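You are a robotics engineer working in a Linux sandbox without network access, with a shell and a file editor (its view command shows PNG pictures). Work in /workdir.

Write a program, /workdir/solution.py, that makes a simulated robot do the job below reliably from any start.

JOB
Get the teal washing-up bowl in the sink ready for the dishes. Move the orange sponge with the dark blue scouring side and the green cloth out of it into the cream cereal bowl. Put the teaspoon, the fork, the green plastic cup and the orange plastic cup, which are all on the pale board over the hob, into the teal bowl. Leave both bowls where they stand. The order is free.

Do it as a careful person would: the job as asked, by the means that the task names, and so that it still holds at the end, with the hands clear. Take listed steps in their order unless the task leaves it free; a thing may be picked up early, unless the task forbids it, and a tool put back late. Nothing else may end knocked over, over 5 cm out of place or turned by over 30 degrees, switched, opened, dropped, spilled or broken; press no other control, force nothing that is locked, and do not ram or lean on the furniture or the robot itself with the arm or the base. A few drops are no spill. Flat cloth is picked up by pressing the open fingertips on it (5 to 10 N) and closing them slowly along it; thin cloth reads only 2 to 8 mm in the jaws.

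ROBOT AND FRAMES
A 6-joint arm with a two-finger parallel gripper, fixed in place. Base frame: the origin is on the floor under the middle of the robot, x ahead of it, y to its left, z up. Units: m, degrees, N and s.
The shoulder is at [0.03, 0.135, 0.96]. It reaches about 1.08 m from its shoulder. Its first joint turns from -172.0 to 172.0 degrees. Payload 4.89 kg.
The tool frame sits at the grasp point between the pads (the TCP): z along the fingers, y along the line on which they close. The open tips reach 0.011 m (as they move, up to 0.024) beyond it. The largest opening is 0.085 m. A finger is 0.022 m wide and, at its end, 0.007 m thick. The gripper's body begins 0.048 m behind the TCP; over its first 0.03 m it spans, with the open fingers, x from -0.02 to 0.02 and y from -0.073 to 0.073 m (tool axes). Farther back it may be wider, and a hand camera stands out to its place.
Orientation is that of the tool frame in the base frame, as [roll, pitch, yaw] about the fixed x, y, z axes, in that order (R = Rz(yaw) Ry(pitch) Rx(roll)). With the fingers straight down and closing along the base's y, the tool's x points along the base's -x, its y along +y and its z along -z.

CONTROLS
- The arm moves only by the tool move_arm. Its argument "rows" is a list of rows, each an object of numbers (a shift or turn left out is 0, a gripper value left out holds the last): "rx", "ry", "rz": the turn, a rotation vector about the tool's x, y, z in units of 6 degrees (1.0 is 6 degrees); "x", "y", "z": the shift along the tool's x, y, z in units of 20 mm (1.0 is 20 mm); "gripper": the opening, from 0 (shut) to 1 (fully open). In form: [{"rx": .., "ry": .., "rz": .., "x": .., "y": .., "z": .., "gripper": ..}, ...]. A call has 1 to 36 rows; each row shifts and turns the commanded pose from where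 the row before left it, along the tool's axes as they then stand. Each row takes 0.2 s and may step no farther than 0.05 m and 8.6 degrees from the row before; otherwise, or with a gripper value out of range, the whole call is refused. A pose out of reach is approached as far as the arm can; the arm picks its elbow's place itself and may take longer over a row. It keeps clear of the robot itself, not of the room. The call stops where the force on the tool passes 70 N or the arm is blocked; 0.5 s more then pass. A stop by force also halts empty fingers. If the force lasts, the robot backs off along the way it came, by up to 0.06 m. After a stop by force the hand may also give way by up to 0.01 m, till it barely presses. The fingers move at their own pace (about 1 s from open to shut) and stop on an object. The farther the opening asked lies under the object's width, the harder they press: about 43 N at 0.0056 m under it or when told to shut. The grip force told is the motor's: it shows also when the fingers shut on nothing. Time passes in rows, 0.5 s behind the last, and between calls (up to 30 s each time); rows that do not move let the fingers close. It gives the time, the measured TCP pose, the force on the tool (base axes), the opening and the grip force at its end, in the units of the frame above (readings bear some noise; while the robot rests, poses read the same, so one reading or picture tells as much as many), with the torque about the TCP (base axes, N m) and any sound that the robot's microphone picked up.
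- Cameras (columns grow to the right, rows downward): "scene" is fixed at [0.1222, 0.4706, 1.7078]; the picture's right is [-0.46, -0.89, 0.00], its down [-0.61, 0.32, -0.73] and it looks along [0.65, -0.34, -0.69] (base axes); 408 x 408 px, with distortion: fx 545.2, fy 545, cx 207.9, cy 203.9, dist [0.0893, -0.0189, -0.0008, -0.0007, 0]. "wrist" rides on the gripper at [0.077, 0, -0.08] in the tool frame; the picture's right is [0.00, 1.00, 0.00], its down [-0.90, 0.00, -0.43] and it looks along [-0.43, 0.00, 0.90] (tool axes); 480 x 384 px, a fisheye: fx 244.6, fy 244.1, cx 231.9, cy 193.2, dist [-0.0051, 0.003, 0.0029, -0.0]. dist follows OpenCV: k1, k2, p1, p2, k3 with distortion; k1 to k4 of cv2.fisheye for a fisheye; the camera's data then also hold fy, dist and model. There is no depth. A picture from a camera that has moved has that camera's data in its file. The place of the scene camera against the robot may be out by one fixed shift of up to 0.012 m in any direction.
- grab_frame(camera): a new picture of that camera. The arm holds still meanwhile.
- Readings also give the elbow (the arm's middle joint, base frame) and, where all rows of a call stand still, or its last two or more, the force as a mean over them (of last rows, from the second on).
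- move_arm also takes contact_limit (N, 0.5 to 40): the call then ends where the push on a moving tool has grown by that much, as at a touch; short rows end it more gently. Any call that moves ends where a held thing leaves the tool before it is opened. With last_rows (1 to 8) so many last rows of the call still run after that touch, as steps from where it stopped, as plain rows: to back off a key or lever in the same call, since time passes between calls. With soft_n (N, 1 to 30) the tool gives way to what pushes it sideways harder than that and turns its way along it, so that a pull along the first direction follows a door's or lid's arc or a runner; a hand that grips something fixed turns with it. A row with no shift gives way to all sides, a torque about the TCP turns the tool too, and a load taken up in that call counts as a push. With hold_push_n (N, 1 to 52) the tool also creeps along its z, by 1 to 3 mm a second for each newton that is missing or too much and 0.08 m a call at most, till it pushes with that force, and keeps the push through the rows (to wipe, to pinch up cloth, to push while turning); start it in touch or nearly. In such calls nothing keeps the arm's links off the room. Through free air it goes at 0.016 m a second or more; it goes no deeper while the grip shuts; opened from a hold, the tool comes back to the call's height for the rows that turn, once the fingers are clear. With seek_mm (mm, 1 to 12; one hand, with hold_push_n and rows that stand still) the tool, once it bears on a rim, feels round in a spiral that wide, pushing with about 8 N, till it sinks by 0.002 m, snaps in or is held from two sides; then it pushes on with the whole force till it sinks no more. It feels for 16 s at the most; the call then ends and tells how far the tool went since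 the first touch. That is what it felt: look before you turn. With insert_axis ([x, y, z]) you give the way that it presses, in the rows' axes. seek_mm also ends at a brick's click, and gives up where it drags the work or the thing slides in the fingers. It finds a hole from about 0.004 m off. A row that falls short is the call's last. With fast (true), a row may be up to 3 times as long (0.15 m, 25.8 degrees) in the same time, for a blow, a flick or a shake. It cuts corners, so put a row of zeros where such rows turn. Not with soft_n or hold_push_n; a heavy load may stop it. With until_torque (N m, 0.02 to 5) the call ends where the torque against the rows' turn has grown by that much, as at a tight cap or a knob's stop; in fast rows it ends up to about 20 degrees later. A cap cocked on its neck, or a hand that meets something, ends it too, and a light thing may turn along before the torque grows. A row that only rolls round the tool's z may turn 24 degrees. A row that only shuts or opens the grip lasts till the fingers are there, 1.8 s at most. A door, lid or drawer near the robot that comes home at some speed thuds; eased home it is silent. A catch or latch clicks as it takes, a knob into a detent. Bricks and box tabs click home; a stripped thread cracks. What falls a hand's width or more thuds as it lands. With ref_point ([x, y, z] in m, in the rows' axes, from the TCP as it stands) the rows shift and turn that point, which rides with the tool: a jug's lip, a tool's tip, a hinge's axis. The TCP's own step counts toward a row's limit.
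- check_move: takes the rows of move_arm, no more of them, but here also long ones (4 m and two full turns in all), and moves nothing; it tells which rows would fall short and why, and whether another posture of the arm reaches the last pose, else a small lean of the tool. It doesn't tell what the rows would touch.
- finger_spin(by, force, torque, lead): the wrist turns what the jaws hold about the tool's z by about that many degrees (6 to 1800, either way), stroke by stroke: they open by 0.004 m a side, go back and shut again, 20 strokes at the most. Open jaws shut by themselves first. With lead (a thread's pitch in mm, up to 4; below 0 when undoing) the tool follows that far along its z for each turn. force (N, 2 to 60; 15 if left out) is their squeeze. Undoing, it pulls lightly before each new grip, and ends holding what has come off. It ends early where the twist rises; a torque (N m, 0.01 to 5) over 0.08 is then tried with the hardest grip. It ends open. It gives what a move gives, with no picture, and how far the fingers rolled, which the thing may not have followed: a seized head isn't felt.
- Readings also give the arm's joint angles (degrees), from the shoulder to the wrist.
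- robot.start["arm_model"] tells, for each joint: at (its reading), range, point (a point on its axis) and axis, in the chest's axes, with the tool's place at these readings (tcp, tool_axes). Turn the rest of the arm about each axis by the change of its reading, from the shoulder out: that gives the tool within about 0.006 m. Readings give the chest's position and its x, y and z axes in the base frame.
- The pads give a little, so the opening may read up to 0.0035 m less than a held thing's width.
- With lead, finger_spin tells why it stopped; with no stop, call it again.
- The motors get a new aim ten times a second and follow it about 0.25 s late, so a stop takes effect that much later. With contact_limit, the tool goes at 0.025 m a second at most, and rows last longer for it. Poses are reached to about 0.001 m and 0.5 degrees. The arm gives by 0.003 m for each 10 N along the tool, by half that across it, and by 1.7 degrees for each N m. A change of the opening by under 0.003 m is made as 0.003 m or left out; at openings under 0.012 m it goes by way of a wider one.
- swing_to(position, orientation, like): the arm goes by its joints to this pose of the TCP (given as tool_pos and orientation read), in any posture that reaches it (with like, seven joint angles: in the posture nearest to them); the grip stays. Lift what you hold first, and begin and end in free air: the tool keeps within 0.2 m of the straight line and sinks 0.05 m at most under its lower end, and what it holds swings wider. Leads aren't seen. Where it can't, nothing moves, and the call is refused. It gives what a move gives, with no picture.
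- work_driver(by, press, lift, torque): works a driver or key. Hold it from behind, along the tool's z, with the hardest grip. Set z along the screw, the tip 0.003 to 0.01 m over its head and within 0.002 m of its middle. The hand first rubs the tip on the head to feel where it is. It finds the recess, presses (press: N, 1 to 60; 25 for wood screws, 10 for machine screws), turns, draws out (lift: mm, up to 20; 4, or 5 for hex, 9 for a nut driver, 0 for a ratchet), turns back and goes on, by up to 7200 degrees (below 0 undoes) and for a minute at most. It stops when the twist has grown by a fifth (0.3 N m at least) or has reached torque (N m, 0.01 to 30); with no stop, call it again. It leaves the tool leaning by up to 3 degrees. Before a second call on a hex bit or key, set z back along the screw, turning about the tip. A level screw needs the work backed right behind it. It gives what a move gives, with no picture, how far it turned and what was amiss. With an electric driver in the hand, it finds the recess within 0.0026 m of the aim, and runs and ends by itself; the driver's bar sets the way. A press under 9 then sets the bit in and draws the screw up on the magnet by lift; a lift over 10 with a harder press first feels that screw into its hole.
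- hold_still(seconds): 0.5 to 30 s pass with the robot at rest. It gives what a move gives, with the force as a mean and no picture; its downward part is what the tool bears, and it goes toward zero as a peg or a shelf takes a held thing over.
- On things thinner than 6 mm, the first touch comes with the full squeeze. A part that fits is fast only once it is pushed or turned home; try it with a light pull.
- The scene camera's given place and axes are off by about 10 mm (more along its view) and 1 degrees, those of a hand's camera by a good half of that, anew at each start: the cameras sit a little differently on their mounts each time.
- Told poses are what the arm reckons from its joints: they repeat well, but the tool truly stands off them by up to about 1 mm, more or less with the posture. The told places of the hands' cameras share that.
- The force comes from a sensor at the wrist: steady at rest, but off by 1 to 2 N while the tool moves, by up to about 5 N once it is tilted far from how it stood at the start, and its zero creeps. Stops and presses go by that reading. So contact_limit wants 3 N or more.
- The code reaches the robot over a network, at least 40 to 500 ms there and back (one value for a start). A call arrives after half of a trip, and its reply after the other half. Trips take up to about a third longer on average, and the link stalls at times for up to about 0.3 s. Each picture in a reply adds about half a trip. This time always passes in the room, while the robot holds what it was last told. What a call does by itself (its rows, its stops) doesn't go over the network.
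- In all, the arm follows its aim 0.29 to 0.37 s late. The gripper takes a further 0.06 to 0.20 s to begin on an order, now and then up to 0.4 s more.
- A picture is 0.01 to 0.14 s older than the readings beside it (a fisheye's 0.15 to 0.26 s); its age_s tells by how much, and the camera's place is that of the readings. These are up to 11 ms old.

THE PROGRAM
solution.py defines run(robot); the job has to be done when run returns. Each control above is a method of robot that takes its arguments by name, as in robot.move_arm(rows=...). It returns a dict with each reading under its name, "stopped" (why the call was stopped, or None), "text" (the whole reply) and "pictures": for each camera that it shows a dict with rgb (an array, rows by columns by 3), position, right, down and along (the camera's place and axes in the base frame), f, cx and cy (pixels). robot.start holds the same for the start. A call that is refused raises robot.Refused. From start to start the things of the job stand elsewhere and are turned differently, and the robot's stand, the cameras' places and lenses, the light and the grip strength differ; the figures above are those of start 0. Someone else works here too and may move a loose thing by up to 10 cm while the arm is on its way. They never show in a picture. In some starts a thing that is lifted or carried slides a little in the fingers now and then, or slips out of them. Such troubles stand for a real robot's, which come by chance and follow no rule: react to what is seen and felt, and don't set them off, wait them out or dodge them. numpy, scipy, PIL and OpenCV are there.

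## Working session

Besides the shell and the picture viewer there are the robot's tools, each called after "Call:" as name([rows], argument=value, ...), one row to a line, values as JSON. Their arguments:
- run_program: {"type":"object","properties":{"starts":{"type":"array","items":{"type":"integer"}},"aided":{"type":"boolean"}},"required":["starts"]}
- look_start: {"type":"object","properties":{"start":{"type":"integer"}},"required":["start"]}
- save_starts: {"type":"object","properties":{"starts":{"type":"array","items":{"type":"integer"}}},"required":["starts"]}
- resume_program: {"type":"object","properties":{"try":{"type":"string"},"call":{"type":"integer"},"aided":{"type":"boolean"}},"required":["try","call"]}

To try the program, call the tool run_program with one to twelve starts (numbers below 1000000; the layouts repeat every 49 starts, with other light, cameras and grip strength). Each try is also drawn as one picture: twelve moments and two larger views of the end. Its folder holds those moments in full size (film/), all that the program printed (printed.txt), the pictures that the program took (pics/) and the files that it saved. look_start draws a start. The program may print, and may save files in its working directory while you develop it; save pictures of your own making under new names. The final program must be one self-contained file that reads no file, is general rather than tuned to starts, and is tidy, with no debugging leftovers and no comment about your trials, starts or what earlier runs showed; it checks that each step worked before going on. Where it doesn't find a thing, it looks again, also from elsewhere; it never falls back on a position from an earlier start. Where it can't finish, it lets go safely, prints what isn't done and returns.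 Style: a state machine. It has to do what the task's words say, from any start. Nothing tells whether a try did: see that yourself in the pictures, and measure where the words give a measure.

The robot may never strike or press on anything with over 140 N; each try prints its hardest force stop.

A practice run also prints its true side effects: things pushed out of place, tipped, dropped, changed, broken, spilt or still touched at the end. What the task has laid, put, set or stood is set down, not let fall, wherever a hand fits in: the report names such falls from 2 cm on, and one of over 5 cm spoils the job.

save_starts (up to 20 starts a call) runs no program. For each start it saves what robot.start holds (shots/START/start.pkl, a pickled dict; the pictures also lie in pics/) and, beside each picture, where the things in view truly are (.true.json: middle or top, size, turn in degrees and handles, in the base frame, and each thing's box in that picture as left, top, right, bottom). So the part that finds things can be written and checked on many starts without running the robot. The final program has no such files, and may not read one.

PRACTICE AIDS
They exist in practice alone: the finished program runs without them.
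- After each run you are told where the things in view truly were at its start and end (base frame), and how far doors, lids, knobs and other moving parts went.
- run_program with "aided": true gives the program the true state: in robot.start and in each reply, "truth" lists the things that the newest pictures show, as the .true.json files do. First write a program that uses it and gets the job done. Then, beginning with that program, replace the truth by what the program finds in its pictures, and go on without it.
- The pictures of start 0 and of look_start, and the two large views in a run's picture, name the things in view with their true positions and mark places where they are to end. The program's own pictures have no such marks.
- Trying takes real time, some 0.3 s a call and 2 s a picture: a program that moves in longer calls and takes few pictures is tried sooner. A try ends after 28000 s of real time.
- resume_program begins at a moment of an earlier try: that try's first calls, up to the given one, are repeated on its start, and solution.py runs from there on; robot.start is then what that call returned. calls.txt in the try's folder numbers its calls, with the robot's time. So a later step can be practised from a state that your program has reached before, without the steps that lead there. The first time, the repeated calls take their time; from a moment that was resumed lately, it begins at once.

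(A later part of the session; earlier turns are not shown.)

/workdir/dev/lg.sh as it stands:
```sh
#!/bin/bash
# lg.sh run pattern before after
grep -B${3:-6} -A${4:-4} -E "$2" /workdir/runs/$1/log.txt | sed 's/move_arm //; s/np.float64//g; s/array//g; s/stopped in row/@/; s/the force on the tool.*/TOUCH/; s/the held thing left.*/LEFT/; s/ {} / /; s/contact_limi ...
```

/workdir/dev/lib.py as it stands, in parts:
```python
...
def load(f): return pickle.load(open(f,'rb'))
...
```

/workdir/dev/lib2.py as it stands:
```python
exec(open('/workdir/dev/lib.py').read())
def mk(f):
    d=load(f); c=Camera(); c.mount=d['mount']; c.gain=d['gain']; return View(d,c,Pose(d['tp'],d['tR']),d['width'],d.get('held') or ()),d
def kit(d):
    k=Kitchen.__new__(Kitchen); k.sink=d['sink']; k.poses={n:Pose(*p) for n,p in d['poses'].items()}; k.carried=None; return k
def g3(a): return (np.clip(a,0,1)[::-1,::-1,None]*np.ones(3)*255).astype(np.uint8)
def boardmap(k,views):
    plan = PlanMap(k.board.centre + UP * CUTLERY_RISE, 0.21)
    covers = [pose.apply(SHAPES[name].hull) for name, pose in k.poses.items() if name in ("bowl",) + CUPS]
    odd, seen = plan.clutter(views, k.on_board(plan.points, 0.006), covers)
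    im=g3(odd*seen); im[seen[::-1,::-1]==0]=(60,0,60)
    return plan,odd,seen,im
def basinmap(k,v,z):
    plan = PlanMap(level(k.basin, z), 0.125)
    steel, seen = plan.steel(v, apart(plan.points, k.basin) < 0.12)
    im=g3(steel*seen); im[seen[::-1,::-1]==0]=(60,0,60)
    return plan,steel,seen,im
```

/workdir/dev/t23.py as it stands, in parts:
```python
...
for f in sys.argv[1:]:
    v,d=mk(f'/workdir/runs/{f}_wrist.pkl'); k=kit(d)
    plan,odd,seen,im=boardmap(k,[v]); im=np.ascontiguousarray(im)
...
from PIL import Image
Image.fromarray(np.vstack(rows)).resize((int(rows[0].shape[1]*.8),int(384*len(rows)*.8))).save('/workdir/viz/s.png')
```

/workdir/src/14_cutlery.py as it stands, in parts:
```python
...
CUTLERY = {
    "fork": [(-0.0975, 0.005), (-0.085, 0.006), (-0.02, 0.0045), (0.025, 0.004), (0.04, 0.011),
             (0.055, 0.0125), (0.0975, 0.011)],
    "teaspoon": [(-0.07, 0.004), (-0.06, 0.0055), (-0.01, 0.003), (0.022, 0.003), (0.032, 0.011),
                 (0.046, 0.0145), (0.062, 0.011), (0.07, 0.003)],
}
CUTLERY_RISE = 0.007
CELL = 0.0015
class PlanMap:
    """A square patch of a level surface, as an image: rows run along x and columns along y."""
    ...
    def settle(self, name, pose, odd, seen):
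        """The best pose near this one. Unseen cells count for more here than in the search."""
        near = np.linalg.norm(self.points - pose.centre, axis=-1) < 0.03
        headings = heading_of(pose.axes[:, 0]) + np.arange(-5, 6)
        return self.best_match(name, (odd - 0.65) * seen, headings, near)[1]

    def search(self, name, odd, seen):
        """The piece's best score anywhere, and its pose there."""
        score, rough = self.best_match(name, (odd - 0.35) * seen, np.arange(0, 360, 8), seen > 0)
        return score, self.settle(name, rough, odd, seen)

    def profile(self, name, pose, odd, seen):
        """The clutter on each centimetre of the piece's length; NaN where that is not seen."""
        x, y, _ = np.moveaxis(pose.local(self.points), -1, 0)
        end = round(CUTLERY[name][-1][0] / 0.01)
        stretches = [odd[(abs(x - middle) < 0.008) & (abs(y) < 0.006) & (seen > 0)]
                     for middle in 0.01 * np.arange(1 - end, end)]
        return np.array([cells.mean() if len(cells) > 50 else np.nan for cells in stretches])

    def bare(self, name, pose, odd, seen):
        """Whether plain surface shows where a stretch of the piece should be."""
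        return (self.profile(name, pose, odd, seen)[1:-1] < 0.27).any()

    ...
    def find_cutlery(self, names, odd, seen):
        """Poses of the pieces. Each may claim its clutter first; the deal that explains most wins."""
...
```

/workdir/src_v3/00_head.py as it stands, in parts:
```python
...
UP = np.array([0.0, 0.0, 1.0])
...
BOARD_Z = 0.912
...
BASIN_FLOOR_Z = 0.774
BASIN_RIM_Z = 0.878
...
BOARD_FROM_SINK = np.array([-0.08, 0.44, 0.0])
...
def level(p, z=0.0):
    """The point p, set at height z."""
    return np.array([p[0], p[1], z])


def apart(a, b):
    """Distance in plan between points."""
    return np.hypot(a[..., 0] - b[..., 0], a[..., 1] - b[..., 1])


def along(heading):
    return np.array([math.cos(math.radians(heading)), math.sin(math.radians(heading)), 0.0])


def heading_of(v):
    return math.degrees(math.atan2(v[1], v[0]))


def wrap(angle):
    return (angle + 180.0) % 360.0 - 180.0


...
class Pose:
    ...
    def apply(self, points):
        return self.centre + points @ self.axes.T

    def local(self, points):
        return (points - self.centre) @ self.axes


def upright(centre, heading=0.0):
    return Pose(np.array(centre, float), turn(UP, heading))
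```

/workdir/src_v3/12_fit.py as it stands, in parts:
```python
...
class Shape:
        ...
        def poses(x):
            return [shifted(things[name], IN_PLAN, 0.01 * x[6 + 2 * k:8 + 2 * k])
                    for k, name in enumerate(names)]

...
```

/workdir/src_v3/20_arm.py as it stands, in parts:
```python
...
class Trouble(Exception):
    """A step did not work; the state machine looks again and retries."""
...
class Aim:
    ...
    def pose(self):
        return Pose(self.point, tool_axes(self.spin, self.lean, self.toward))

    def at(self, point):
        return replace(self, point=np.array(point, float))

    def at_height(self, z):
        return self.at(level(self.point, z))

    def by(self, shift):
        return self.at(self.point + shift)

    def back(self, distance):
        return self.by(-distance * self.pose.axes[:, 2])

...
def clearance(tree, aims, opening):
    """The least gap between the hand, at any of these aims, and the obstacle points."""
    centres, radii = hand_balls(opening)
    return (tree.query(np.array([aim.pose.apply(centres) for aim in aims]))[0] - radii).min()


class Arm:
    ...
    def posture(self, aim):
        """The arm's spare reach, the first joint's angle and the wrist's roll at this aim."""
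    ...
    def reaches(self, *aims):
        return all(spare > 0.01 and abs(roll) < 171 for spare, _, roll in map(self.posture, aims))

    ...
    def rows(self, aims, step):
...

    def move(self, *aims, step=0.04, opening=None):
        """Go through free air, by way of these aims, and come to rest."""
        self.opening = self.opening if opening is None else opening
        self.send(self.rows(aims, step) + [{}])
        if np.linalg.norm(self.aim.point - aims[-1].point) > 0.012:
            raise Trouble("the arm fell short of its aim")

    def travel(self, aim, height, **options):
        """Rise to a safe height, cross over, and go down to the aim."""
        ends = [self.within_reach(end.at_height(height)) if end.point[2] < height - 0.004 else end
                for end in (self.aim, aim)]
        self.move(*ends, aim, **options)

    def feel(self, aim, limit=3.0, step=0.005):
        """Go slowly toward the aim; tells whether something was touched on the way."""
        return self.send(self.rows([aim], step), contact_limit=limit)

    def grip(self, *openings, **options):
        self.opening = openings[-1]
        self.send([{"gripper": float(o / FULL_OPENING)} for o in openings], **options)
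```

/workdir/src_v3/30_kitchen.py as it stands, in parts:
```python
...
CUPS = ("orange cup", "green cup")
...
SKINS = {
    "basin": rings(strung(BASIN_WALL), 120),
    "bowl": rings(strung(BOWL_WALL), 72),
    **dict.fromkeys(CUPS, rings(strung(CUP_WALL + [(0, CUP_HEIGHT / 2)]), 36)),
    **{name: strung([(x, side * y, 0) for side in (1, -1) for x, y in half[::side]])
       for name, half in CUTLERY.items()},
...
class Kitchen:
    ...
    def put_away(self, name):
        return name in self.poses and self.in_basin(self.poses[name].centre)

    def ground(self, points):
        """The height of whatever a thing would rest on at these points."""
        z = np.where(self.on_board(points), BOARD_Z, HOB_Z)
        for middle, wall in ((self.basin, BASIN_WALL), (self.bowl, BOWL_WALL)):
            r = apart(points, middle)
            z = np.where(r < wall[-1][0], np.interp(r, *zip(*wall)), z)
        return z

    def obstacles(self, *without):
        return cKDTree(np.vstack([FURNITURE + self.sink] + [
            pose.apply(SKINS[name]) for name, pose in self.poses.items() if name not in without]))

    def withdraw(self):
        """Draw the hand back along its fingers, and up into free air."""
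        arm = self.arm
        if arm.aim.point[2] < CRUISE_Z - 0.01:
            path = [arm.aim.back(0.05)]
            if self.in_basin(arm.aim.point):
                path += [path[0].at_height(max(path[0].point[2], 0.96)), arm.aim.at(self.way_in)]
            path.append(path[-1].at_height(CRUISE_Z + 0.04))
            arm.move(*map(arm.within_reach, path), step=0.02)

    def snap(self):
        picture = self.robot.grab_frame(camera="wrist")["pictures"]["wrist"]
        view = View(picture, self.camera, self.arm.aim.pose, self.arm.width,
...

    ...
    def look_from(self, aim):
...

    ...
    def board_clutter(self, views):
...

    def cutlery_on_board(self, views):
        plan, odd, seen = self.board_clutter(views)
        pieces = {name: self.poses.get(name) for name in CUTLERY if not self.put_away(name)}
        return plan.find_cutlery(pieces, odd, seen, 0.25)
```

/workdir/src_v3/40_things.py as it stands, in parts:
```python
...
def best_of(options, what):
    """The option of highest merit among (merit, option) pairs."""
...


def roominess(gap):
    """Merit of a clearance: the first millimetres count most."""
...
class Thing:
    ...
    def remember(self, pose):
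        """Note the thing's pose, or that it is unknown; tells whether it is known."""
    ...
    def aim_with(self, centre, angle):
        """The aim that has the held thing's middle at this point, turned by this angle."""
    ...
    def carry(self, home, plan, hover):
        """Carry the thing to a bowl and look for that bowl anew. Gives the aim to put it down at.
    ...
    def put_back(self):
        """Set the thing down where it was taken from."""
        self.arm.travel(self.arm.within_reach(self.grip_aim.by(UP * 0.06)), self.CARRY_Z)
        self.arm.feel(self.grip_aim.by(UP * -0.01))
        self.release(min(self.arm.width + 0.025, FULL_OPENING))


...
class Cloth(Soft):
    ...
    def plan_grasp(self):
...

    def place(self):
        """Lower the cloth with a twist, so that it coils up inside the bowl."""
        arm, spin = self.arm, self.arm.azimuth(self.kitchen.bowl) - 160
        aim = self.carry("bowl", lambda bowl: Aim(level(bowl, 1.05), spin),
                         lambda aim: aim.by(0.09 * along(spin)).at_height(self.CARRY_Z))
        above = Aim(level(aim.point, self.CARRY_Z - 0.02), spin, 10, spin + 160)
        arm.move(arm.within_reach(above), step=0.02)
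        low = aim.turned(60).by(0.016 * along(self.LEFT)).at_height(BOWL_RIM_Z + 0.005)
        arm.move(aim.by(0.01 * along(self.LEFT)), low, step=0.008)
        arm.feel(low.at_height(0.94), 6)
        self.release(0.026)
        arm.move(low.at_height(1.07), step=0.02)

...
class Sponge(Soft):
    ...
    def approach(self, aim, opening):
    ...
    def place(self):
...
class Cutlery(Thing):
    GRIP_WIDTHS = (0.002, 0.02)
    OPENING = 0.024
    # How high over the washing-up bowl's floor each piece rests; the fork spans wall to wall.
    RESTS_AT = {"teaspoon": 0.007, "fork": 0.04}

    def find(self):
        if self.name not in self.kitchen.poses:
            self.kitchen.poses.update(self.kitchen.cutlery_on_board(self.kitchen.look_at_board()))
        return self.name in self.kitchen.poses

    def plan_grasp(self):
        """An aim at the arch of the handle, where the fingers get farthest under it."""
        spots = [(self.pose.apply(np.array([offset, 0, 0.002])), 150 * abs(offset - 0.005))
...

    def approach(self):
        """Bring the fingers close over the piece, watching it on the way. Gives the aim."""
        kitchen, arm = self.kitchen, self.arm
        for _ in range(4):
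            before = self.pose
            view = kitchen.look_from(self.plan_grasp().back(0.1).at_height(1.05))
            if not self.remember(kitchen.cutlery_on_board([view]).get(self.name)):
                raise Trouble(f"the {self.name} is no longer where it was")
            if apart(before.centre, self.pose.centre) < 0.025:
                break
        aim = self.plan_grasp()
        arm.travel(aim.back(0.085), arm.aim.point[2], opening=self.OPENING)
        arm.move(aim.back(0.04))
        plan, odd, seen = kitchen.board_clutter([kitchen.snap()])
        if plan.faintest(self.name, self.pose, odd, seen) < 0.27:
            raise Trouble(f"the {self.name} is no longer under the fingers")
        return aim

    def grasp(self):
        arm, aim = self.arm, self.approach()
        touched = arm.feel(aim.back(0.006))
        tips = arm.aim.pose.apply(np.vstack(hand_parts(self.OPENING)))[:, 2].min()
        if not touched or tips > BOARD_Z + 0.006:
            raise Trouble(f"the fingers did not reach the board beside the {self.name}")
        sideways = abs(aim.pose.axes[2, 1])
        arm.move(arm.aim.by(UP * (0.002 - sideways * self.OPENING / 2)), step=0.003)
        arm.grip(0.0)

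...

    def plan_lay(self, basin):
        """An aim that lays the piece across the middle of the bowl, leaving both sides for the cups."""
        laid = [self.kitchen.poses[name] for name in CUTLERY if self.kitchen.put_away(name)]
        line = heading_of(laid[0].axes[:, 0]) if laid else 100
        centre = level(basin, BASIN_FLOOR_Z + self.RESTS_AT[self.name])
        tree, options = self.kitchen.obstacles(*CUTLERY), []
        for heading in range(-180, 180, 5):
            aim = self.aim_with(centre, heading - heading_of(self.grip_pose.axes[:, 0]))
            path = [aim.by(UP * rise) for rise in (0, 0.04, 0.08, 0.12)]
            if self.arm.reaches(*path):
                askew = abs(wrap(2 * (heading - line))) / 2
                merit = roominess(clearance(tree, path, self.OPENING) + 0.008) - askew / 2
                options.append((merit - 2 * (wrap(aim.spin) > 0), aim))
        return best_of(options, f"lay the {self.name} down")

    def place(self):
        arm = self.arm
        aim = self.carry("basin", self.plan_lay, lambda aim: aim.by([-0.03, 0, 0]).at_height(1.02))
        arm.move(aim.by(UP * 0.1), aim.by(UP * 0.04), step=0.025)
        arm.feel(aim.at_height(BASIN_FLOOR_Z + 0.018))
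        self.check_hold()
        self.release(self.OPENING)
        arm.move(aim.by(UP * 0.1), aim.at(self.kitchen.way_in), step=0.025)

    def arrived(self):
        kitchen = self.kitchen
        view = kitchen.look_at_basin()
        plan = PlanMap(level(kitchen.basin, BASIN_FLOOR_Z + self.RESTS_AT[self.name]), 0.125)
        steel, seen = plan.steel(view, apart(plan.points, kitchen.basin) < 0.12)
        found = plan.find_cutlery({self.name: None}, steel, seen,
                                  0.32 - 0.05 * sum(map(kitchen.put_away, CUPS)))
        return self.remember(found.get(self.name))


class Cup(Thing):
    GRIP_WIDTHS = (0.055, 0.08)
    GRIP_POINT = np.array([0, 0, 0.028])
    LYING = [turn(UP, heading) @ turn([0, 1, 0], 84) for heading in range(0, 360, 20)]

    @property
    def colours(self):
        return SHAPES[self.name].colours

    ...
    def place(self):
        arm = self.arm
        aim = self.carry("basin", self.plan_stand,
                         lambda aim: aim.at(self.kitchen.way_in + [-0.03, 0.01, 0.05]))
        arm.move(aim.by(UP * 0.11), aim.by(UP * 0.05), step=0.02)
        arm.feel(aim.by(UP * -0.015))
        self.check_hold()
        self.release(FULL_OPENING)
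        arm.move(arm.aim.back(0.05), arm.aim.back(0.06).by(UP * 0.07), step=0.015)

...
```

```bash
cd /workdir && cat > dev/t25.py <<'E'
exec(open('/workdir/dev/lib2.py').read())
from multiprocessing import Pool
cv2.setNumThreads(1)
def job(r):
    f,origin,odd,seen,T,aided,sink=r; odd=odd.astype(np.float32); seen=seen.astype(np.float32)
    plan=PlanMap(level(sink+BOARD_FROM_SINK,BOARD_Z)+UP*CUTLERY_RISE,.21)
    got=plan.find_cutlery(list(CUTLERY),odd,seen)
    T={n:t for n,t in T.items() if .91<t['centre'][2]<.94}
    ok=aided and set(got)==set(T) and all(apart(got[n].centre,np.array(T[n]['centre']))<.012 and abs(wrap(heading_of(got[n].axes[:,0])-T[n]['yaw']))<5 for n in T)
    return ok,aided,f[14:-10],{n:(*p.centre[:2].round(3).tolist(),round(heading_of(p.axes[:,0])),bool(plan.bare(n,p,odd,seen))) for n,p in got.items()},{n:(*t['centre'][:2],t['yaw']) for n,t in T.items()}
if __name__=='__main__':
    R=load('/workdir/dev/maps.pkl')
    with Pool(2) as p: O=p.map(job,R)
    print(sum(o[0] for o in O),sum(o[1] for o in O),'bare among ok',sum(o[0] and any(g[3] for g in o[3].values()) for o in O))
    for o in O:
        if not o[0]: print(*o[2:])
E
time python3 dev/t25.py
```

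```text
89 96 bare among ok 0
019_start63/f03 {'fork': (0.734, 0.356, -156, False), 'teaspoon': (0.964, 0.302, 176, False)} {'fork': (0.722, 0.353, -156.0), 'teaspoon': (0.965, 0.302, 176.0)}
019_start63/f24 {'fork': (0.734, 0.358, -156, False), 'teaspoon': (0.964, 0.302, 176, False)} {'fork': (0.722, 0.353, -156.0), 'teaspoon': (0.965, 0.302, 176.0)}
019_start63/f36 {'fork': (0.734, 0.358, -156, False), 'teaspoon': (0.964, 0.302, 176, False)} {'fork': (0.722, 0.353, -156.0), 'teaspoon': (0.965, 0.302, 176.0)}
021_start6/f04 {'fork': (0.78, 0.381, -159, False), 'teaspoon': (0.9, 0.339, 86, False)} {'fork': (0.763, 0.377, -160.0), 'teaspoon': (0.899, 0.339, 87.0)}
023_start14/f03 {'fork': (0.737, 0.357, -156, False), 'teaspoon': (0.962, 0.3, 176, False)} {'fork': (0.722, 0.353, -156.0), 'teaspoon': (0.965, 0.302, 176.0)}
025_start25/f03 {'fork': (0.666, 0.369, 14, False), 'teaspoon': (0.711, 0.262, -138, False)} {'fork': (0.681, 0.376, 14.0), 'teaspoon': (0.712, 0.265, -138.0)}
025_start63/f03 {'fork': (0.734, 0.356, -156, False), 'teaspoon': (0.964, 0.302, 175, False)} {'fork': (0.722, 0.353, -156.0), 'teaspoon': (0.965, 0.302, 176.0)}
028_start199/f03 {'fork': (0.724, 0.432, 3, False), 'teaspoon': (0.859, 0.341, -174, False)} {}
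028_start199/f25 {'teaspoon': (0.857, 0.342, -174, False)} {}
028_start199/f30 {'teaspoon': (0.857, 0.342, -174, False)} {}
028_start199/f35 {'teaspoon': (0.857, 0.342, -174, False)} {}
028_start199/f40 {'teaspoon': (0.857, 0.342, -174, False)} {}
028_start199/f45 {'teaspoon': (0.857, 0.342, -174, False)} {}
028_start199/f56 {'teaspoon': (0.857, 0.342, -174, False)} {}
028_start199/f64 {'teaspoon': (0.859, 0.342, -174, False)} {}
028_start199/f69 {'teaspoon': (0.857, 0.342, -174, False)} {}
028_start199/f74 {'teaspoon': (0.859, 0.342, -174, False)} {}
028_start199/f79 {'teaspoon': (0.857, 0.342, -174, False)} {}
028_start202/f03 {'fork': (0.771, 0.379, -159, False), 'teaspoon': (0.899, 0.34, 86, False)} {}
028_start202/f31 {} {}
028_start206/f03 {'fork': (0.64, 0.388, -5, False), 'teaspoon': (0.786, 0.359, -88, False)} {}
028_start206/f31 {} {}
028_start210/f03 {'fork': (0.736, 0.355, -156, False), 'teaspoon': (0.967, 0.3, 176, False)} {}
028_start210/f19 {'fork': (0.736, 0.357, -156, False), 'teaspoon': (0.965, 0.301, 177, False)} {}
028_start210/f24 {'fork': (0.731, 0.355, -156, False), 'teaspoon': (0.965, 0.301, 177, False)} {}
028_start210/f29 {'fork': (0.736, 0.357, -156, False), 'teaspoon': (0.965, 0.301, 177, False)} {}
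028_start210/f34 {'fork': (0.736, 0.357, -156, False), 'teaspoon': (0.965, 0.301, 177, False)} {}
028_start210/f39 {'fork': (0.736, 0.357, -156, False), 'teaspoon': (0.965, 0.301, 177, False)} {}
028_start210/f54 {'teaspoon': (0.965, 0.301, 177, False)} {}
028_start210/f62 {'teaspoon': (0.965, 0.301, 177, False)} {}
028_start210/f68 {'teaspoon': (0.965, 0.298, 174, False)} {}
028_start210/f74 {'teaspoon': (0.968, 0.297, 174, False)} {}
028_start210/f80 {'teaspoon': (0.967, 0.295, 170, False)} {}
028_start218/f03 {'fork': (0.9, 0.415, 171, False), 'teaspoon': (0.654, 0.336, 9, False)} {}
028_start218/f31 {} {}
028_start228/f03 {'fork': (0.742, 0.378, 7, False), 'teaspoon': (0.637, 0.249, -4, False)} {}
028_start228/f19 {'fork': (0.74, 0.378, 7, False), 'teaspoon': (0.637, 0.249, -5, False)} {}
028_start228/f24 {'fork': (0.742, 0.378, 7, False), 'teaspoon': (0.637, 0.249, -5, False)} {}
028_start228/f41 {} {}
028_start236/f03 {'fork': (0.693, 0.498, -1, False), 'teaspoon': (0.666, 0.359, -3, False)} {}
028_start236/f31 {} {}
028_start243/f03 {'fork': (0.635, 0.311, 98, False), 'teaspoon': (0.799, 0.26, 17, False)} {}
028_start243/f31 {} {}
real	0m55.638s
user	1m48.083s
sys	0m0.180s
```

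```bash
cd /workdir && dev/lg.sh 028_start210 'PLACE: the arm' 7 3 | head -14; echo; dev/lg.sh 028_start228 'did not reach|grip teaspoon' 7 0; grep -n "" runs/028_start210/calls.txt | sed -n '192,196p' | cut -c1-300
```

```text
201 2 t 448.1 [0.9764, 0.2979, 0.9411] F [1.1, -0.5, -1.6] w 0.0246 0.1  
202 1 t 449.5 [0.9764, 0.2979, 0.9411] F [1.1, -0.3, -1.5] w 0.007 33.9  
# grip fork [0.9764 0.2979 0.9411] 175 24 -5 pose (([0.9893, 0.2968, 0.919 ]), 175)
203 8 t 451.8 [0.9439, 0.3004, 1.0134] F [1.4, -1.2, -1.8] w 0.007 33.4  
204 23 t 457.1 [0.8778, -0.0947, 1.0209] F [1.3, -0.7, 0.2] w 0.007 33.0  
205 picture 67 wrist
206 8 t 459.5 [0.9118, -0.0939, 0.893] F [4.9, 0.1, 27.7] w 0.007 33.2  
# PLACE: the arm fell short of its aim
207 16 t 463.3 [0.8847, -0.1089, 1.104] F [1.2, -0.8, -0.6] w 0.007 33.2  
# RECOVER: the arm fell short of its aim
208 17 t 467.4 [0.976, 0.2974, 1.001] F [1.5, -0.8, -1.0] w 0.007 33.6  
--
226 2 t 508.7 [0.9781, 0.2959, 0.9407] F [1.1, -0.3, -1.5] w 0.0242 0.1  
227 1 t 510.1 [0.9781, 0.2959, 0.9407] F [1.0, -0.4, -1.4] w 0.007 33.7  

# Moving the teaspoon.
59 26 t 153.4 [0.6417, 0.249, 1.0504] F [0.5, 0.1, 0.1] w 0.0853 0.1  
60 picture 17 wrist
61 5 t 158.1 [0.6421, 0.2486, 1.0062] F [0.7, 0.1, 0.3] w 0.0245 0.0  
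62 3 t 159.7 [0.6416, 0.2483, 0.9609] F [0.6, 0.5, 0.4] w 0.0245 0.1  
63 picture 18 wrist
64 7 {'cl': 3.0} t 161.9 [0.6417, 0.2485, 0.9507] F [0.7, 0.6, 0.0] w 0.0245 0.1 @ 5: TOUCH
# GRASP: the fingers did not reach the board beside the teaspoon
--
71 picture 21 wrist
72 24 t 186.0 [0.6416, 0.2495, 1.0496] F [0.3, 0.3, 0.0] w 0.0853 0.0  
73 picture 22 wrist
74 5 t 190.6 [0.6418, 0.2486, 1.0062] F [0.4, 0.2, 0.3] w 0.0235 0.0  
75 3 t 192.1 [0.6416, 0.2488, 0.9604] F [0.0, 0.6, 0.1] w 0.0235 0.0  
76 picture 23 wrist
77 7 {'cl': 3.0} t 194.8 [0.6419, 0.2489, 0.9441] F [0.2, 0.7, -0.3] w 0.0235 0.0 @ 6: TOUCH
# GRASP: the fingers did not reach the board beside the teaspoon
--
86 picture 27 wrist
87 5 t 223.2 [0.6416, 0.2486, 1.0068] F [0.3, 0.5, 0.4] w 0.0245 0.0  
88 3 t 224.8 [0.6418, 0.2487, 0.9605] F [0.2, 0.3, -0.3] w 0.0245 0.0  
89 picture 28 wrist
90 7 {'cl': 3.0} t 227.8 [0.6419, 0.2489, 0.9365] F [0.3, 0.1, 1.0] w 0.0245 0.0 @ 7: TOUCH
91 2 t 229.2 [0.6421, 0.249, 0.9384] F [0.4, 0.2, -0.2] w 0.0245 0.0  
92 1 t 230.9 [0.6421, 0.2489, 0.9384] F [0.3, 0.7, 0.1] w 0.0061 27.6  
# grip teaspoon [0.6421 0.2489 0.9384] -5 0 148 pose (([0.6368, 0.2492, 0.919 ]), -5)
192:192 429.7 s move_arm
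193:193 429.8 s grab_frame
194:194 438.1 s move_arm
195:195 440.7 s move_arm
196:196 440.8 s grab_frame
```

```bash
cd /workdir && cat > dev/t26.py <<'E'
import glob,re,collections
R=collections.defaultdict(list)
for f in sorted(glob.glob('/workdir/runs/02[1-9]_start*/log.txt')+glob.glob('/workdir/runs/0[3-9]*_start*/log.txt')):
    thing=None; held=False
    for l in open(f):
        m=re.match(r'# Moving the (.*)\.',l)
        if m: thing=m[1].split()[-1]; held=False
        if l.startswith('# grip'): held=True
        m=re.match(r"\d+ move_arm (\d+) \{'contact_limit': ([\d.]+)\} t [\d.]+ \[(.*?)\] F \[(.*?)\] w [\d.]+ [\d.]+ ?(.*)",l)
        if m: R[thing,held,m[2]].append((round(float(m[3].split(',')[2]),3),'T' if 'stopped' in m[5] else '-',f[14:-8]))
for k,v in R.items():
    v.sort(); c=collections.Counter((z,t) for z,t,_ in v)
    print(k,len(v),' '.join(f'{z}{t}x{n}' for (z,t),n in sorted(c.items())),'| top',v[-1][2],v[-2][2] if len(v)>1 else '')
E
python3 dev/t26.py; grep -m1 -A0 "stopped" runs/028_start228/log.txt; ls runs/028_start228 | grep -v pkl
```

```text
('sponge', False, '3.0') 40 0.877-x3 0.878-x5 0.879-x20 0.88-x9 0.881-x3 | top 021_start7 021_start6
('sponge', False, '4') 44 0.856-x1 0.857-x1 0.858-x4 0.859-x15 0.86-x12 0.861-x6 0.862-x3 0.863-x1 0.869-x1 | top 026_start30 021_start5
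('sponge', True, '3') 4 0.998Tx1 1.003Tx2 1.008Tx1 | top 021_start6 021_start5
('cloth', False, '4') 40 0.802Tx5 0.803Tx14 0.804Tx20 0.805Tx1 | top 023_start13 028_start236
('cloth', True, '6') 40 0.96Tx1 0.963Tx1 0.964Tx2 0.965Tx1 0.967Tx3 0.968Tx3 0.97Tx4 0.971Tx3 0.972Tx6 0.973Tx3 0.974Tx2 0.975Tx4 0.976Tx2 0.977Tx2 0.98Tx1 0.982Tx1 0.99Tx1 | top 021_start6 021_start4
('cloth', True, '8') 2 0.964Tx1 0.99Tx1 | top 021_start6 021_start5
('sponge', True, '6') 39 0.971Tx1 0.972Tx1 0.974Tx1 0.983-x17 0.984-x14 0.985-x3 0.986Tx1 0.989-x1 | top 022_start11 022_start10
('sponge', True, '8') 18 0.964Tx1 0.973Tx1 0.974Tx2 0.976Tx1 0.979Tx1 0.982Tx3 0.983Tx2 0.984Tx2 0.985Tx1 0.986Tx2 0.988Tx1 0.99Tx1 | top 024_start16 024_start17
('sponge', True, '10') 1 0.981Tx1 | top 024_start19 
('teaspoon', False, '3.0') 20 0.935Tx6 0.936Tx6 0.937Tx1 0.938Tx4 0.939Tx1 0.944Tx1 0.951Tx1 | top 028_start228 028_start228
('teaspoon', True, '3.0') 15 0.799Tx3 0.8Tx7 0.801Tx1 0.802Tx1 0.803Tx2 0.83Tx1 | top 028_start199 028_start243
('fork', False, '3.0') 19 0.935Tx4 0.936Tx7 0.937Tx1 0.938Tx2 0.939Tx4 0.941Tx1 | top 025_start26 028_start228
('fork', True, '3.0') 18 0.816Tx1 0.821Tx1 0.83Tx1 0.831Tx3 0.832Tx3 0.833Tx1 0.834Tx2 0.835Tx1 0.836Tx1 0.838Tx1 0.941Tx3 | top 028_start210 028_start210
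('cup', False, '4') 37 0.989-x7 0.99-x24 0.991-x6 | top 028_start228 028_start218
('cup', True, '3.0') 35 0.844Tx1 0.848Tx1 0.849Tx1 0.85Tx1 0.851Tx5 0.852Tx21 0.853Tx4 0.862Tx1 | top 025_start89 028_start218
('sponge', True, '3.0') 2 0.855Tx1 0.856Tx1 | top 027_start27 027_start30
18 move_arm 19 {'contact_limit': 4} t 35.1 [0.815, -0.1952, 0.8034] F [0.4, 0.5, 2.4] w 0.0605 0.6 stopped in row 15: the force on the tool changed by as much as was ask 
calls.txt
film
film.png
log.txt
pics
printed.txt
solution.py
```

```bash
cd /workdir && python3 - <<'E'
import re
p='src/20_arm.py'
s=open(p).read()
old="""    def grip(self, *openings"""
new='''    def touch_down(self, expected, farthest):
        """Feel for a hard surface. An early touch may be noise in the reading, so it is put to the test."""
        for _ in range(3):
            touched = self.feel(farthest)
            if not touched or self.aim.point[2] < expected.point[2] + 0.006:
                break
        return touched

    def grip(self, *openings'''
s=s.replace(old,new); open(p,'w').write(s)

p='src/30_kitchen.py'
s=open(p).read()
old=s[s.index("    def cutlery_on_board"):]
new='''    def cutlery_on_board(self, views):
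        plan, odd, seen = self.board_clutter(views)
        return plan.find_cutlery([name for name in CUTLERY if not self.put_away(name)], odd, seen)


'''
s=s.replace(old,new); open(p,'w').write(s)

p='src/40_things.py'
s=open(p).read()
old=s[s.index("    def approach(self):\n        \"\"\"Bring the fingers"):s.index("        tips = arm.aim.pose.apply")]
new='''    def approach(self):
        """Bring the fingers close over the piece, watching it on the way. Gives the aim."""
        kitchen, arm = self.kitchen, self.arm
        view = kitchen.look_from(self.plan_grasp().back(0.1).at_height(1.05))
        plan, odd, seen = kitchen.board_clutter([view])
        self.remember(plan.settle(self.name, self.pose, odd, seen))
        if plan.bare(self.name, self.pose, odd, seen):
            raise Trouble(f"the {self.name} is no longer where it was")
        aim = self.plan_grasp()
        arm.travel(aim.back(0.085), arm.aim.point[2], opening=self.OPENING)
        arm.move(aim.back(0.04))
        plan, odd, seen = kitchen.board_clutter([kitchen.snap()])
        if plan.bare(self.name, self.pose, odd, seen):
            raise Trouble(f"the {self.name} is no longer under the fingers")
        return aim

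    def grasp(self):
        arm, aim = self.arm, self.approach()
        touched = arm.touch_down(aim.back(0.015), aim.back(0.006))
'''
s=s.replace(old,new)
s=s.replace("arm.feel(aim.at_height(BASIN_FLOOR_Z + 0.018))","arm.touch_down(aim, aim.at_height(BASIN_FLOOR_Z + 0.018))")
s=s.replace("arm.feel(aim.by(UP * -0.015))","arm.touch_down(aim, aim.by(UP * -0.015))")
s=s.replace("self.arm.feel(self.grip_aim.by(UP * -0.01))","self.arm.touch_down(self.grip_aim, self.grip_aim.by(UP * -0.01))")
old=s[s.index("        found = plan.find_cutlery({self.name"):s.index("class Cup(")]
new='''        score, pose = plan.search(self.name, steel, seen)
        return self.remember(pose if score >= 0.32 - 0.05 * sum(map(kitchen.put_away, CUPS)) else None)


'''
s=s.replace(old,new)
open(p,'w').write(s)
E
cat > dev/x5.py <<'E'


def experiment(job):
    k, arm = job.kitchen, job.arm
    st = job.robot.start
    builtins.print(st['orientation'], st['joint angles'], arm.aim, arm.posture(arm.aim))
    W = np.array([0.912, -0.106, 0])
    path = [arm.aim.back(0.05)]
    path += [path[0].at_height(max(path[0].point[2], 0.96)), arm.aim.at(level(W + [-0.03, 0, 0], 1.0))]
    path.append(path[-1].at_height(1.12))
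    path = list(map(arm.within_reach, path))
    builtins.print([np.round(arm.posture(a), 3) for a in path])
    r = job.robot.move_arm(rows=arm.rows(path, 0.02) + [{}])
    builtins.print(r['text'][:900])
E
dev/build.sh dev/x5.py
```

```text
1548 solution.py
```

Call:
resume_program(try="028_start210", call=206)

```text
start 210: the program ran to its end; ended at 463 s after 1 calls; force stops 0; side effects: teaspoon is still touched; picture: runs/029_start210/film.png
truly, at the start (base frame, m): scouring sponge middle [0.945, -0.179, 0.819]; cereal bowl middle [0.799, 0.206, 0.946], turned -92.0 degrees; microfibre cloth middle [0.924, -0.088, 0.792], its own corners [[0.868, -0.024, 0.842], [0.839, -0.16, 0.805], [0.975, -0.096, 0.812], [0.997, -0.06, 0.824]], 41% lying open; teaspoon middle [0.965, 0.302, 0.919], turned 176.0 degrees; washing-up bowl middle [0.916, -0.111, 0.824], turned -87.0 degrees; fork middle [0.722, 0.353, 0.923], turned -156.0 degrees; plastic cup middle [0.99, 0.211, 0.962], turned -176.0 degrees; plastic cup middle [0.914, 0.449, 0.962], turned -104.0 degrees
truly, at the end (base frame, m): scouring sponge middle [0.801, 0.178, 0.974]; cereal bowl middle [0.799, 0.209, 0.946], turned -92.0 degrees; microfibre cloth middle [0.81, 0.232, 0.966], its own corners [[0.769, 0.216, 0.924], [0.802, 0.175, 0.926], [0.875, 0.187, 0.984], [0.818, 0.218, 0.923]], 20% lying open; teaspoon middle [0.878, -0.099, 1.083], turned 113.0 degrees; washing-up bowl middle [0.913, -0.106, 0.824], turned -89.0 degrees; fork middle [0.914, -0.099, 0.81], turned 100.0 degrees; plastic cup middle [0.861, -0.103, 0.824], turned 160.0 degrees; plastic cup middle [0.963, -0.106, 0.824], turned -134.0 degrees; tap spout middle [1.09, -0.166, 0.982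], turned to 0.0 degrees (shut 0.0, open 90.0); hot tap middle [1.1, -0.117, 0.876], turned to 0.0 degrees (shut 0.0, open 120.0); cold tap middle [1.1, -0.219, 0.877], turned to 0.0 degrees (shut 0.0, open 120.0); spout hinge middle [1.123, -0.167, 0.879], turned to 0.0 degrees (shut 0.0, open 88.0); folding leaf middle [1.179, 0.05, 1.091], turned to -0.0 degrees (shut 0.0, open 165.0); bottle cap middle [0.822, -0.245, 0.795], turned 80.0 degrees; washing-up liquid bottle middle [0.921, -0.263, 0.795], turned 80.0 degrees; worktop lid middle [1.215, 0.047, 1.049], turned to 97.0 degrees (shut 0.0, open 97.0)
truly, parts that move: flame guard turns from 0 (shut) to 94 (open) degrees: 94 at the start, 94 to 94 on the way, 94 at the end; front ring knob turns from 0 (shut) to 150 (open) degrees: 0 at the start, 0 to 0 on the way, 0 at the end; rear ring knob turns from 0 (shut) to 150 (open) degrees: 0 at the start, 0 to 0 on the way, 0 at the end; folding leaf turns from 0 (shut) to 165 (open) degrees: -0 at the start, -0 to -0 on the way, -0 at the end; large ring knob turns from 0 (shut) to 150 (open) degrees: 0 at the start, 0 to 0 on the way, 0 at the end; worktop lid turns from 0 (shut) to 97 (open) degrees: 97 at the start, 97 to 97 on the way, 97 at the end; tap spout turns from 0 (shut) to 90 (open) degrees: 0 at the start, 0 to 0 on the way, 0 at the end; hot tap turns from 0 (shut) to 120 (open) degrees: 0 at the start, 0 to 0 on the way, 0 at the end
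[-179.1, -24.8, -65.3] [-9.8, 51.4, 0.0, 59.4, 126.3, 109.6, -127.4] Aim(point=array([ 0.9116, -0.0937,  0.893 ]), spin=114.89788170557982, lean=24.815293084804438, toward=-63.15516965125401) (np.float64(0.10713079012189985), -9.797944604315695, -127.38739238746162)
[array([ 1.07000e-01, -8.56700e+00, -1.26125e+02]), array([ 1.01000e-01, -8.56700e+00, -1.26125e+02]), array([ 1.09000e-01, -1.10800e+01, -1.28698e+02]), array([ 6.10000e-02, -1.10800e+01, -1.28698e+02])]
t: 463.3
tool_pos: [0.8824, -0.1093, 1.1043]
orientation: [-179.5, -24.0, -65.1]
ft_force: [0.9, -0.6, -0.3]
torque: [0.03, 0.16, -0.02]
width: 0.007
grasp_force: 33.5
joint angles: [-11.4, 41.2, 0.0, 46.0, 102.4, 108.8, -129.0]
elbow: [0.3359, -0.0489, 1.2799]
joints allow a turn about the tool's z of: [300.0, -40.0]
chest position: [0.0001, -0.0002, 0.9599]
chest axes: [[1.0, 0.0, 0.0], [0.0, 1.0, 0.0], [0.0, 0.0, 1.0]]
```

```bash
cd /workdir && python3 - <<'E'
p='src/20_arm.py'
s=open(p).read()
s=s.replace("def move(self, *aims, step=0.04, opening=None):","def move(self, *aims, step=0.04, opening=None, within=0.012):")
s=s.replace("aims[-1].point) > 0.012:","aims[-1].point) > within:")
s=s.replace('"""Feel for a hard surface. An early touch may be noise in the reading, so it is put to the test."""','"""Feel down for a hard surface. An early touch may be noise, so it is tried again."""')
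open(p,'w').write(s)
p='src/30_kitchen.py'
s=open(p).read()
s=s.replace("arm.move(*map(arm.within_reach, path), step=0.02)","arm.move(*map(arm.within_reach, path), step=0.02, within=0.05)")
open(p,'w').write(s)
p='src/40_things.py'
s=open(p).read()
old=s[s.index("    def plan_lay(self, basin):"):s.index("    def place(self):\n        arm = self.arm\n        aim = self.carry(\"basin\", self.plan_lay")]
new='''    def resting(self, basin, heading=0, aside=0.0):
        """The piece's pose as it lies across the washing-up bowl, so far aside of the middle."""
        pose = upright(level(basin) + aside * along(heading + 90), heading)
        rest = self.kitchen.ground(pose.apply(0.93 * SKINS[self.name])).max()
        return upright(level(pose.centre, rest + CUTLERY_RISE), heading)

    def plan_lay(self, basin):
        """An aim that lays the piece across the bowl's middle, or beside cups that stand there."""
        kitchen, options = self.kitchen, []
        laid = [kitchen.poses[name] for name in CUTLERY if kitchen.put_away(name)]
        line = heading_of(laid[0].axes[:, 0]) if laid else 100
        tree, cups = kitchen.obstacles(*CUTLERY), kitchen.obstacles("basin", *CUTLERY)
        for heading, aside in itertools.product(range(-180, 180, 5), (0, 0.055, -0.055, 0.07, -0.07)):
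            pose = self.resting(basin, heading, aside)
            aim = self.aim_with(pose.centre, heading - heading_of(self.grip_pose.axes[:, 0]))
            path = [aim.by(UP * rise) for rise in (0, 0.04, 0.08, 0.12)]
            gap = clearance(tree, path, self.OPENING)
            room = cups.query(Pose(level(pose.centre, BASIN_RIM_Z), pose.axes).apply(SKINS[self.name]))[0]
            if gap > -0.012 and room.min() > 0.008 and self.arm.reaches(*path):
                askew = abs(wrap(2 * (heading - line))) / 2
                merit = roominess(gap + 0.008) - askew / 2 - 1000 * abs(aside)
                options.append((merit - 2 * (wrap(aim.spin) > 0), aim))
        return best_of(options, f"lay the {self.name} down")

'''
s=s.replace(old,new)
s=s.replace('''    # How high over the washing-up bowl's floor each piece rests; the fork spans wall to wall.
    RESTS_AT = {"teaspoon": 0.007, "fork": 0.04}
''','')
s=s.replace("PlanMap(level(kitchen.basin, BASIN_FLOOR_Z + self.RESTS_AT[self.name]), 0.125)","PlanMap(self.resting(kitchen.basin).centre, 0.125)")
open(p,'w').write(s)
E
cat dev/t16.py
```

```text
exec(open('/workdir/dev/t10.py').read().split("if __name__")[0])
# dry planning on all layouts
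for s in range(49):
    k=world(s); o=[]; t0=time.time()
    try:
      for cls,n in ((Cutlery,'teaspoon'),(Cutlery,'fork'),(Cup,'green cup'),(Cup,'orange cup')):
        th=cls(n,k); a=th.plan_grasp(); op=.024 if cls is Cutlery else .085
        g=clearance(k.obstacles(n),[a.back(.013 if cls is Cutlery else 0),a.back(.05)],op)
        th.grip_aim=a.back(.016) if cls is Cutlery else a; th.grip_pose=k.poses.pop(n); t1=time.time()
        b=th.plan_lay(k.basin) if cls is Cutlery else th.plan_stand(k.basin); dt=time.time()-t1
        M=b.pose.axes@th.grip_aim.pose.axes.T; P=Pose(b.point+M@(th.grip_pose.centre-th.grip_aim.point),M@th.grip_pose.axes)
        g2=clearance(k.obstacles(*CUTLERY),[b,b.by(UP*.05),b.by(UP*.1)],op); k.poses[n]=P
        o.append(f"{n[:3]} l{a.lean:2.0f} s{np.degrees(np.arcsin(abs(a.pose.axes[2,1]))):2.0f} g{min(99,1000*g):2.0f}/{1000*g2:2.0f} "+(f"h{heading_of(P.axes[:,0])%180:3.0f}" if cls is Cutlery else f"{((P.centre-k.basin)[:2]*1000).round()}"))
      sp=Sponge('sponge',k); k2=world(s); sp=Sponge('sponge',k2); a=sp.plan_lay(k2.bowl); o.append(f"sp {a.toward} {1000*clearance(k2.obstacles('bowl'),[a,a.back(.06)],.036):.0f}")
    except Trouble as e: o.append(str(e))
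    if s in (0,1,2,3,6,10,13,14,17,22,30,32,40,44) or len(o)<5 or 'room' in o[-1]: print(s,*o,f'{dt:.1f}s',sep=' | ')
```

```bash
cd /workdir && python3 - <<'E'
s=open('/workdir/dev/t16.py').read()
s=s.replace("for cls,n in ((Cutlery,'teaspoon'),(Cutlery,'fork'),(Cup,'green cup'),(Cup,'orange cup')):","for cls,n in np.roll(np.array(((Cutlery,'teaspoon'),(Cutlery,'fork'),(Cup,'green cup'),(Cup,'orange cup')),object),int(sys.argv[1]),0):")
s=s.replace("""(f"h{heading_of(P.axes[:,0])%180:3.0f}" if""","""(f"h{heading_of(P.axes[:,0])%180:3.0f} a{1000*apart(P.centre,k.basin):.0f} z{P.centre[2]:.3f}" if""")
s=s.replace("(0,1,2,3,6,10,13,14,17,22,30,32,40,44)","(0,3,14,22,32)").replace("or 'room' in o[-1]","or 'room' in o[-1] or (sys.argv[1]=='0' and not(' a0 ' in o[0] and ' a0 ' in o[1]))")
open('/workdir/dev/t16.py','w').write(s)
E
(python3 dev/t16.py 0 > /tmp/a.txt 2>&1 & python3 dev/t16.py 2 > /tmp/b.txt 2>&1; wait); cut -c1-220 /tmp/a.txt | head -20; echo; cut -c1-220 /tmp/b.txt | head -20; wc -l /tmp/b.txt
```

```text
0 | tea l 0 s 0 g31/19 h100 a0 z0.781 | for l 0 s 0 g31/42 h100 a0 z0.816 | gre l25 s 0 g47/17 [47. 13.] | ora l25 s 0 g42/13 [-49.   0.] | sp 90 84 | 0.4s
3 | tea l12 s 0 g23/28 h100 a0 z0.781 | for l 0 s 0 g77/45 h100 a0 z0.816 | gre l25 s 0 g85/23 [49.  0.] | ora l25 s 0 g67/14 [-49.   0.] | sp 90 156 | 0.3s
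14 | tea l24 s 0 g26/20 h100 a0 z0.781 | for l 0 s 0 g33/42 h100 a0 z0.816 | gre l25 s 0 g99/19 [47. 13.] | ora l25 s 0 g57/14 [-49.   0.] | sp 90 139 | 0.3s
22 | tea l 0 s 0 g74/19 h100 a0 z0.781 | for l34 s 0 g12/10 h100 a0 z0.816 | gre l25 s 0 g90/17 [47. 13.] | ora l25 s 0 g60/13 [-49.   0.] | sp 90 116 | 0.3s
32 | tea l 8 s 8 g21/17 h100 a0 z0.781 | for l12 s 0 g22/36 h100 a0 z0.816 | gre l25 s 0 g70/21 [49.  0.] | ora l25 s 0 g69/12 [-49.   0.] | sp 90 132 | 0.4s

0 | gre l25 s 0 g47/26 [42.  0.] | ora l25 s 0 g42/13 [-49.   0.] | tea l 0 s 0 g31/ 1 h175 a55 z0.805 | for l 0 s 0 g99/12 h175 a55 z0.873 | sp 90 84 | 0.3s
3 | gre l25 s 0 g67/27 [42.  0.] | ora l25 s 0 g67/14 [-49.   0.] | tea l 0 s 0 g65/-2 h175 a55 z0.805 | for l 0 s 0 g77/12 h175 a55 z0.873 | sp 90 156 | 0.4s
14 | gre l25 s 0 g99/27 [42.  0.] | ora l25 s 0 g57/14 [-49.   0.] | tea l24 s 0 g40/ 3 h150 a70 z0.838 | for l 0 s 0 g33/13 h175 a55 z0.873 | sp 90 139 | 0.4s
22 | gre l25 s 0 g72/26 [42.  0.] | ora l25 s 0 g60/13 [-49.   0.] | tea l 0 s 0 g74/ 1 h175 a55 z0.805 | for l12 s 0 g66/11 h175 a55 z0.873 | sp 90 116 | 0.4s
32 | gre l25 s 0 g69/25 [42.  0.] | ora l25 s 0 g69/12 [-49.   0.] | tea l 8 s 8 g21/-2 h175 a55 z0.805 | for l 0 s 0 g99/12 h175 a55 z0.873 | sp 90 132 | 0.4s
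5 /tmp/b.txt
```

```bash
cd /workdir && cat > dev/t27.py <<'E'
exec(open('/workdir/dev/lib2.py').read())
from multiprocessing import Pool
cv2.setNumThreads(1)
def job(f):
    d=load(f)
    if 'poses' not in d or d['held'] or not (abs(d['tp'][2]-1.05)<.002 or (abs(d['width']-.024)<.003 and d['tp'][2]<.98)): return
    v,d=mk(f); k=kit(d); names=[n for n in CUTLERY if n in k.poses and not k.put_away(n)]
    if not names: return
    n=min(names,key=lambda n:apart(k.poses[n].centre,d['tp']))
    if apart(k.poses[n].centre,d['tp'])>.08: return
    plan,odd,seen,_=boardmap(k,[v]); late=d['tp'][2]<1
    p=k.poses[n] if late else plan.settle(n,k.poses[n],odd,seen)
    pr=plan.profile(n,p,odd,seen)[1:-1]
    T=[t for t in d['truth'] or [] if t['name']==n]
    e=(p.local(np.array(T[0]['centre']))[:2]*1000).round() if T else None
    return f[14:-10],n[:3],late,round(float(np.nanmin(np.r_[pr,1])),2),int(np.isnan(pr).sum()),e
if __name__=='__main__':
    fs=sorted(glob.glob('/workdir/runs/02*/f*_wrist.pkl')+glob.glob('/workdir/runs/01[89]*/f*_wrist.pkl'))
    with Pool(2) as p: O=[o for o in p.map(job,fs) if o]
    print(len(O))
    good=[o for o in O if o[5] is not None and abs(o[5][0])<20 and abs(o[5][1])<6]
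    print('good',len(good),'min',sorted(o[3] for o in good)[:8],'err',np.percentile(np.abs([o[5] for o in good]),[50,90,100],axis=0))
    for o in O:
        if not any(o is g for g in good) and (o[5] is not None or o[3]<.45): print(*o)
E
python3 dev/t27.py
```

```text
128
good 55 min [0.23, 0.34, 0.36, 0.41, 0.46, 0.46, 0.53, 0.56] err [[ 2.   1. ]
 [ 7.2  3. ]
 [19.   5. ]]
019_start63/f46 for False 0.77 6 [ 55. 400.]
025_start21/f18 tea True 0.07 0 [-31.  51.]
025_start23/f18 tea True 0.11 0 [-47.  31.]
025_start25/f18 tea True 0.07 0 [-64.  61.]
025_start26/f22 for True 0.05 0 [61. 27.]
028_start199/f18 for False 0.43 0 None
028_start199/f19 tea False 0.14 4 None
028_start199/f24 for False 0.05 0 None
028_start199/f28 for False 0.2 0 None
028_start199/f29 for True 0.21 1 None
028_start199/f33 for False 0.24 0 None
028_start199/f34 for True 0.22 0 None
028_start199/f38 for False 0.18 0 None
028_start199/f39 for True 0.18 2 None
028_start199/f43 for False 0.22 0 None
028_start199/f44 for True 0.19 0 None
028_start199/f48 for False 0.22 0 None
028_start199/f49 for True 0.21 1 None
028_start199/f67 for False 0.1 0 None
028_start199/f68 for True 0.11 0 None
028_start199/f72 for False 0.09 0 None
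028_start199/f73 for True 0.12 0 None
028_start199/f77 for False 0.1 0 None
028_start199/f78 for True 0.18 0 None
```

```bash
cd /workdir && sed -i 's/^    for o in O:/    print(*sorted(good,key=lambda o:o[3])[:5],sep="\\n"); O=[]\n    for o in O:/' dev/t27.py && python3 dev/t27.py
```

```text
128
good 55 min [0.23, 0.34, 0.36, 0.41, 0.46, 0.46, 0.53, 0.56] err [[ 2.   1. ]
 [ 7.2  3. ]
 [19.   5. ]]
('025_start25/f26', 'for', np.False_, 0.23, 0, array([-9.,  2.]))
('019_start81/f22', 'for', np.False_, 0.34, 0, array([-2., -0.]))
('025_start63/f22', 'for', np.True_, 0.36, 0, array([19.,  2.]))
('025_start63/f21', 'for', np.False_, 0.41, 0, array([19.,  2.]))
('019_start104/f22', 'for', np.False_, 0.46, 0, array([3., 1.]))
```

```bash
cd /workdir && cat > dev/t28.py <<'E'
exec(open('/workdir/dev/lib2.py').read())
ims=[]
def draw(im,plan,name,pose,col):
    half=np.array(CUTLERY[name]); e=np.vstack([half,half[::-1]*[1,-1]]); P=pose.apply(np.c_[e,0*e[:,0]])
    rc=(P[:,:2]-plan.origin[:2])/CELL; px=(plan.size-1-rc[:,::-1]).round().astype(np.int32)
    cv2.polylines(im,[px],True,col,1)
for f in sys.argv[1:]:
    v,d=mk(f'/workdir/runs/{f}_wrist.pkl'); k=kit(d)
    names=[n for n in CUTLERY if n in k.poses and not k.put_away(n)]; n=min(names,key=lambda n:apart(k.poses[n].centre,d['tp']))
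    plan,odd,seen,im=boardmap(k,[v]); im=np.ascontiguousarray(im); p=plan.settle(n,k.poses[n],odd,seen)
    print(f,plan.profile(n,p,odd,seen).round(2)); draw(im,plan,n,p,(255,0,0))
    ims+=[(v.rgb*255).clip(0,255).astype(np.uint8),cv2.resize(im,(384,384))]
rows=[np.hstack(ims[i:i+4]) for i in range(0,len(ims),4)]
from PIL import Image
Image.fromarray(np.vstack(rows)).resize((int(rows[0].shape[1]*.7),int(384*len(rows)*.7))).save('/workdir/viz/s.png')
E
python3 dev/t28.py 025_start25/f26 019_start81/f22 025_start63/f21 028_start199/f18
```

```text
025_start25/f26 [ nan 0.94 0.9  0.9  0.96 1.   1.   0.99 0.99 0.94 0.85 0.5  0.23 0.54
 0.84 0.93 0.89 0.86 0.81]
019_start81/f22 [0.77 0.82 0.85 0.84 0.86 0.85 0.85 0.86 0.77 0.76 0.92 0.9  0.41 0.34
 0.73 0.91 0.85 0.83 0.84]
025_start63/f21 [0.08 0.41 0.85 0.85 0.84 0.76 0.81 0.78 0.78 0.86 0.86 0.89 0.96 0.99
 0.8  0.6  0.75 0.84 0.87]
028_start199/f18 [0.85 0.96 0.97 0.96 0.95 0.96 0.95 0.79 0.65 0.62 0.84 0.88 0.45 0.43
 0.81 0.92 0.95 0.88 0.81]
```

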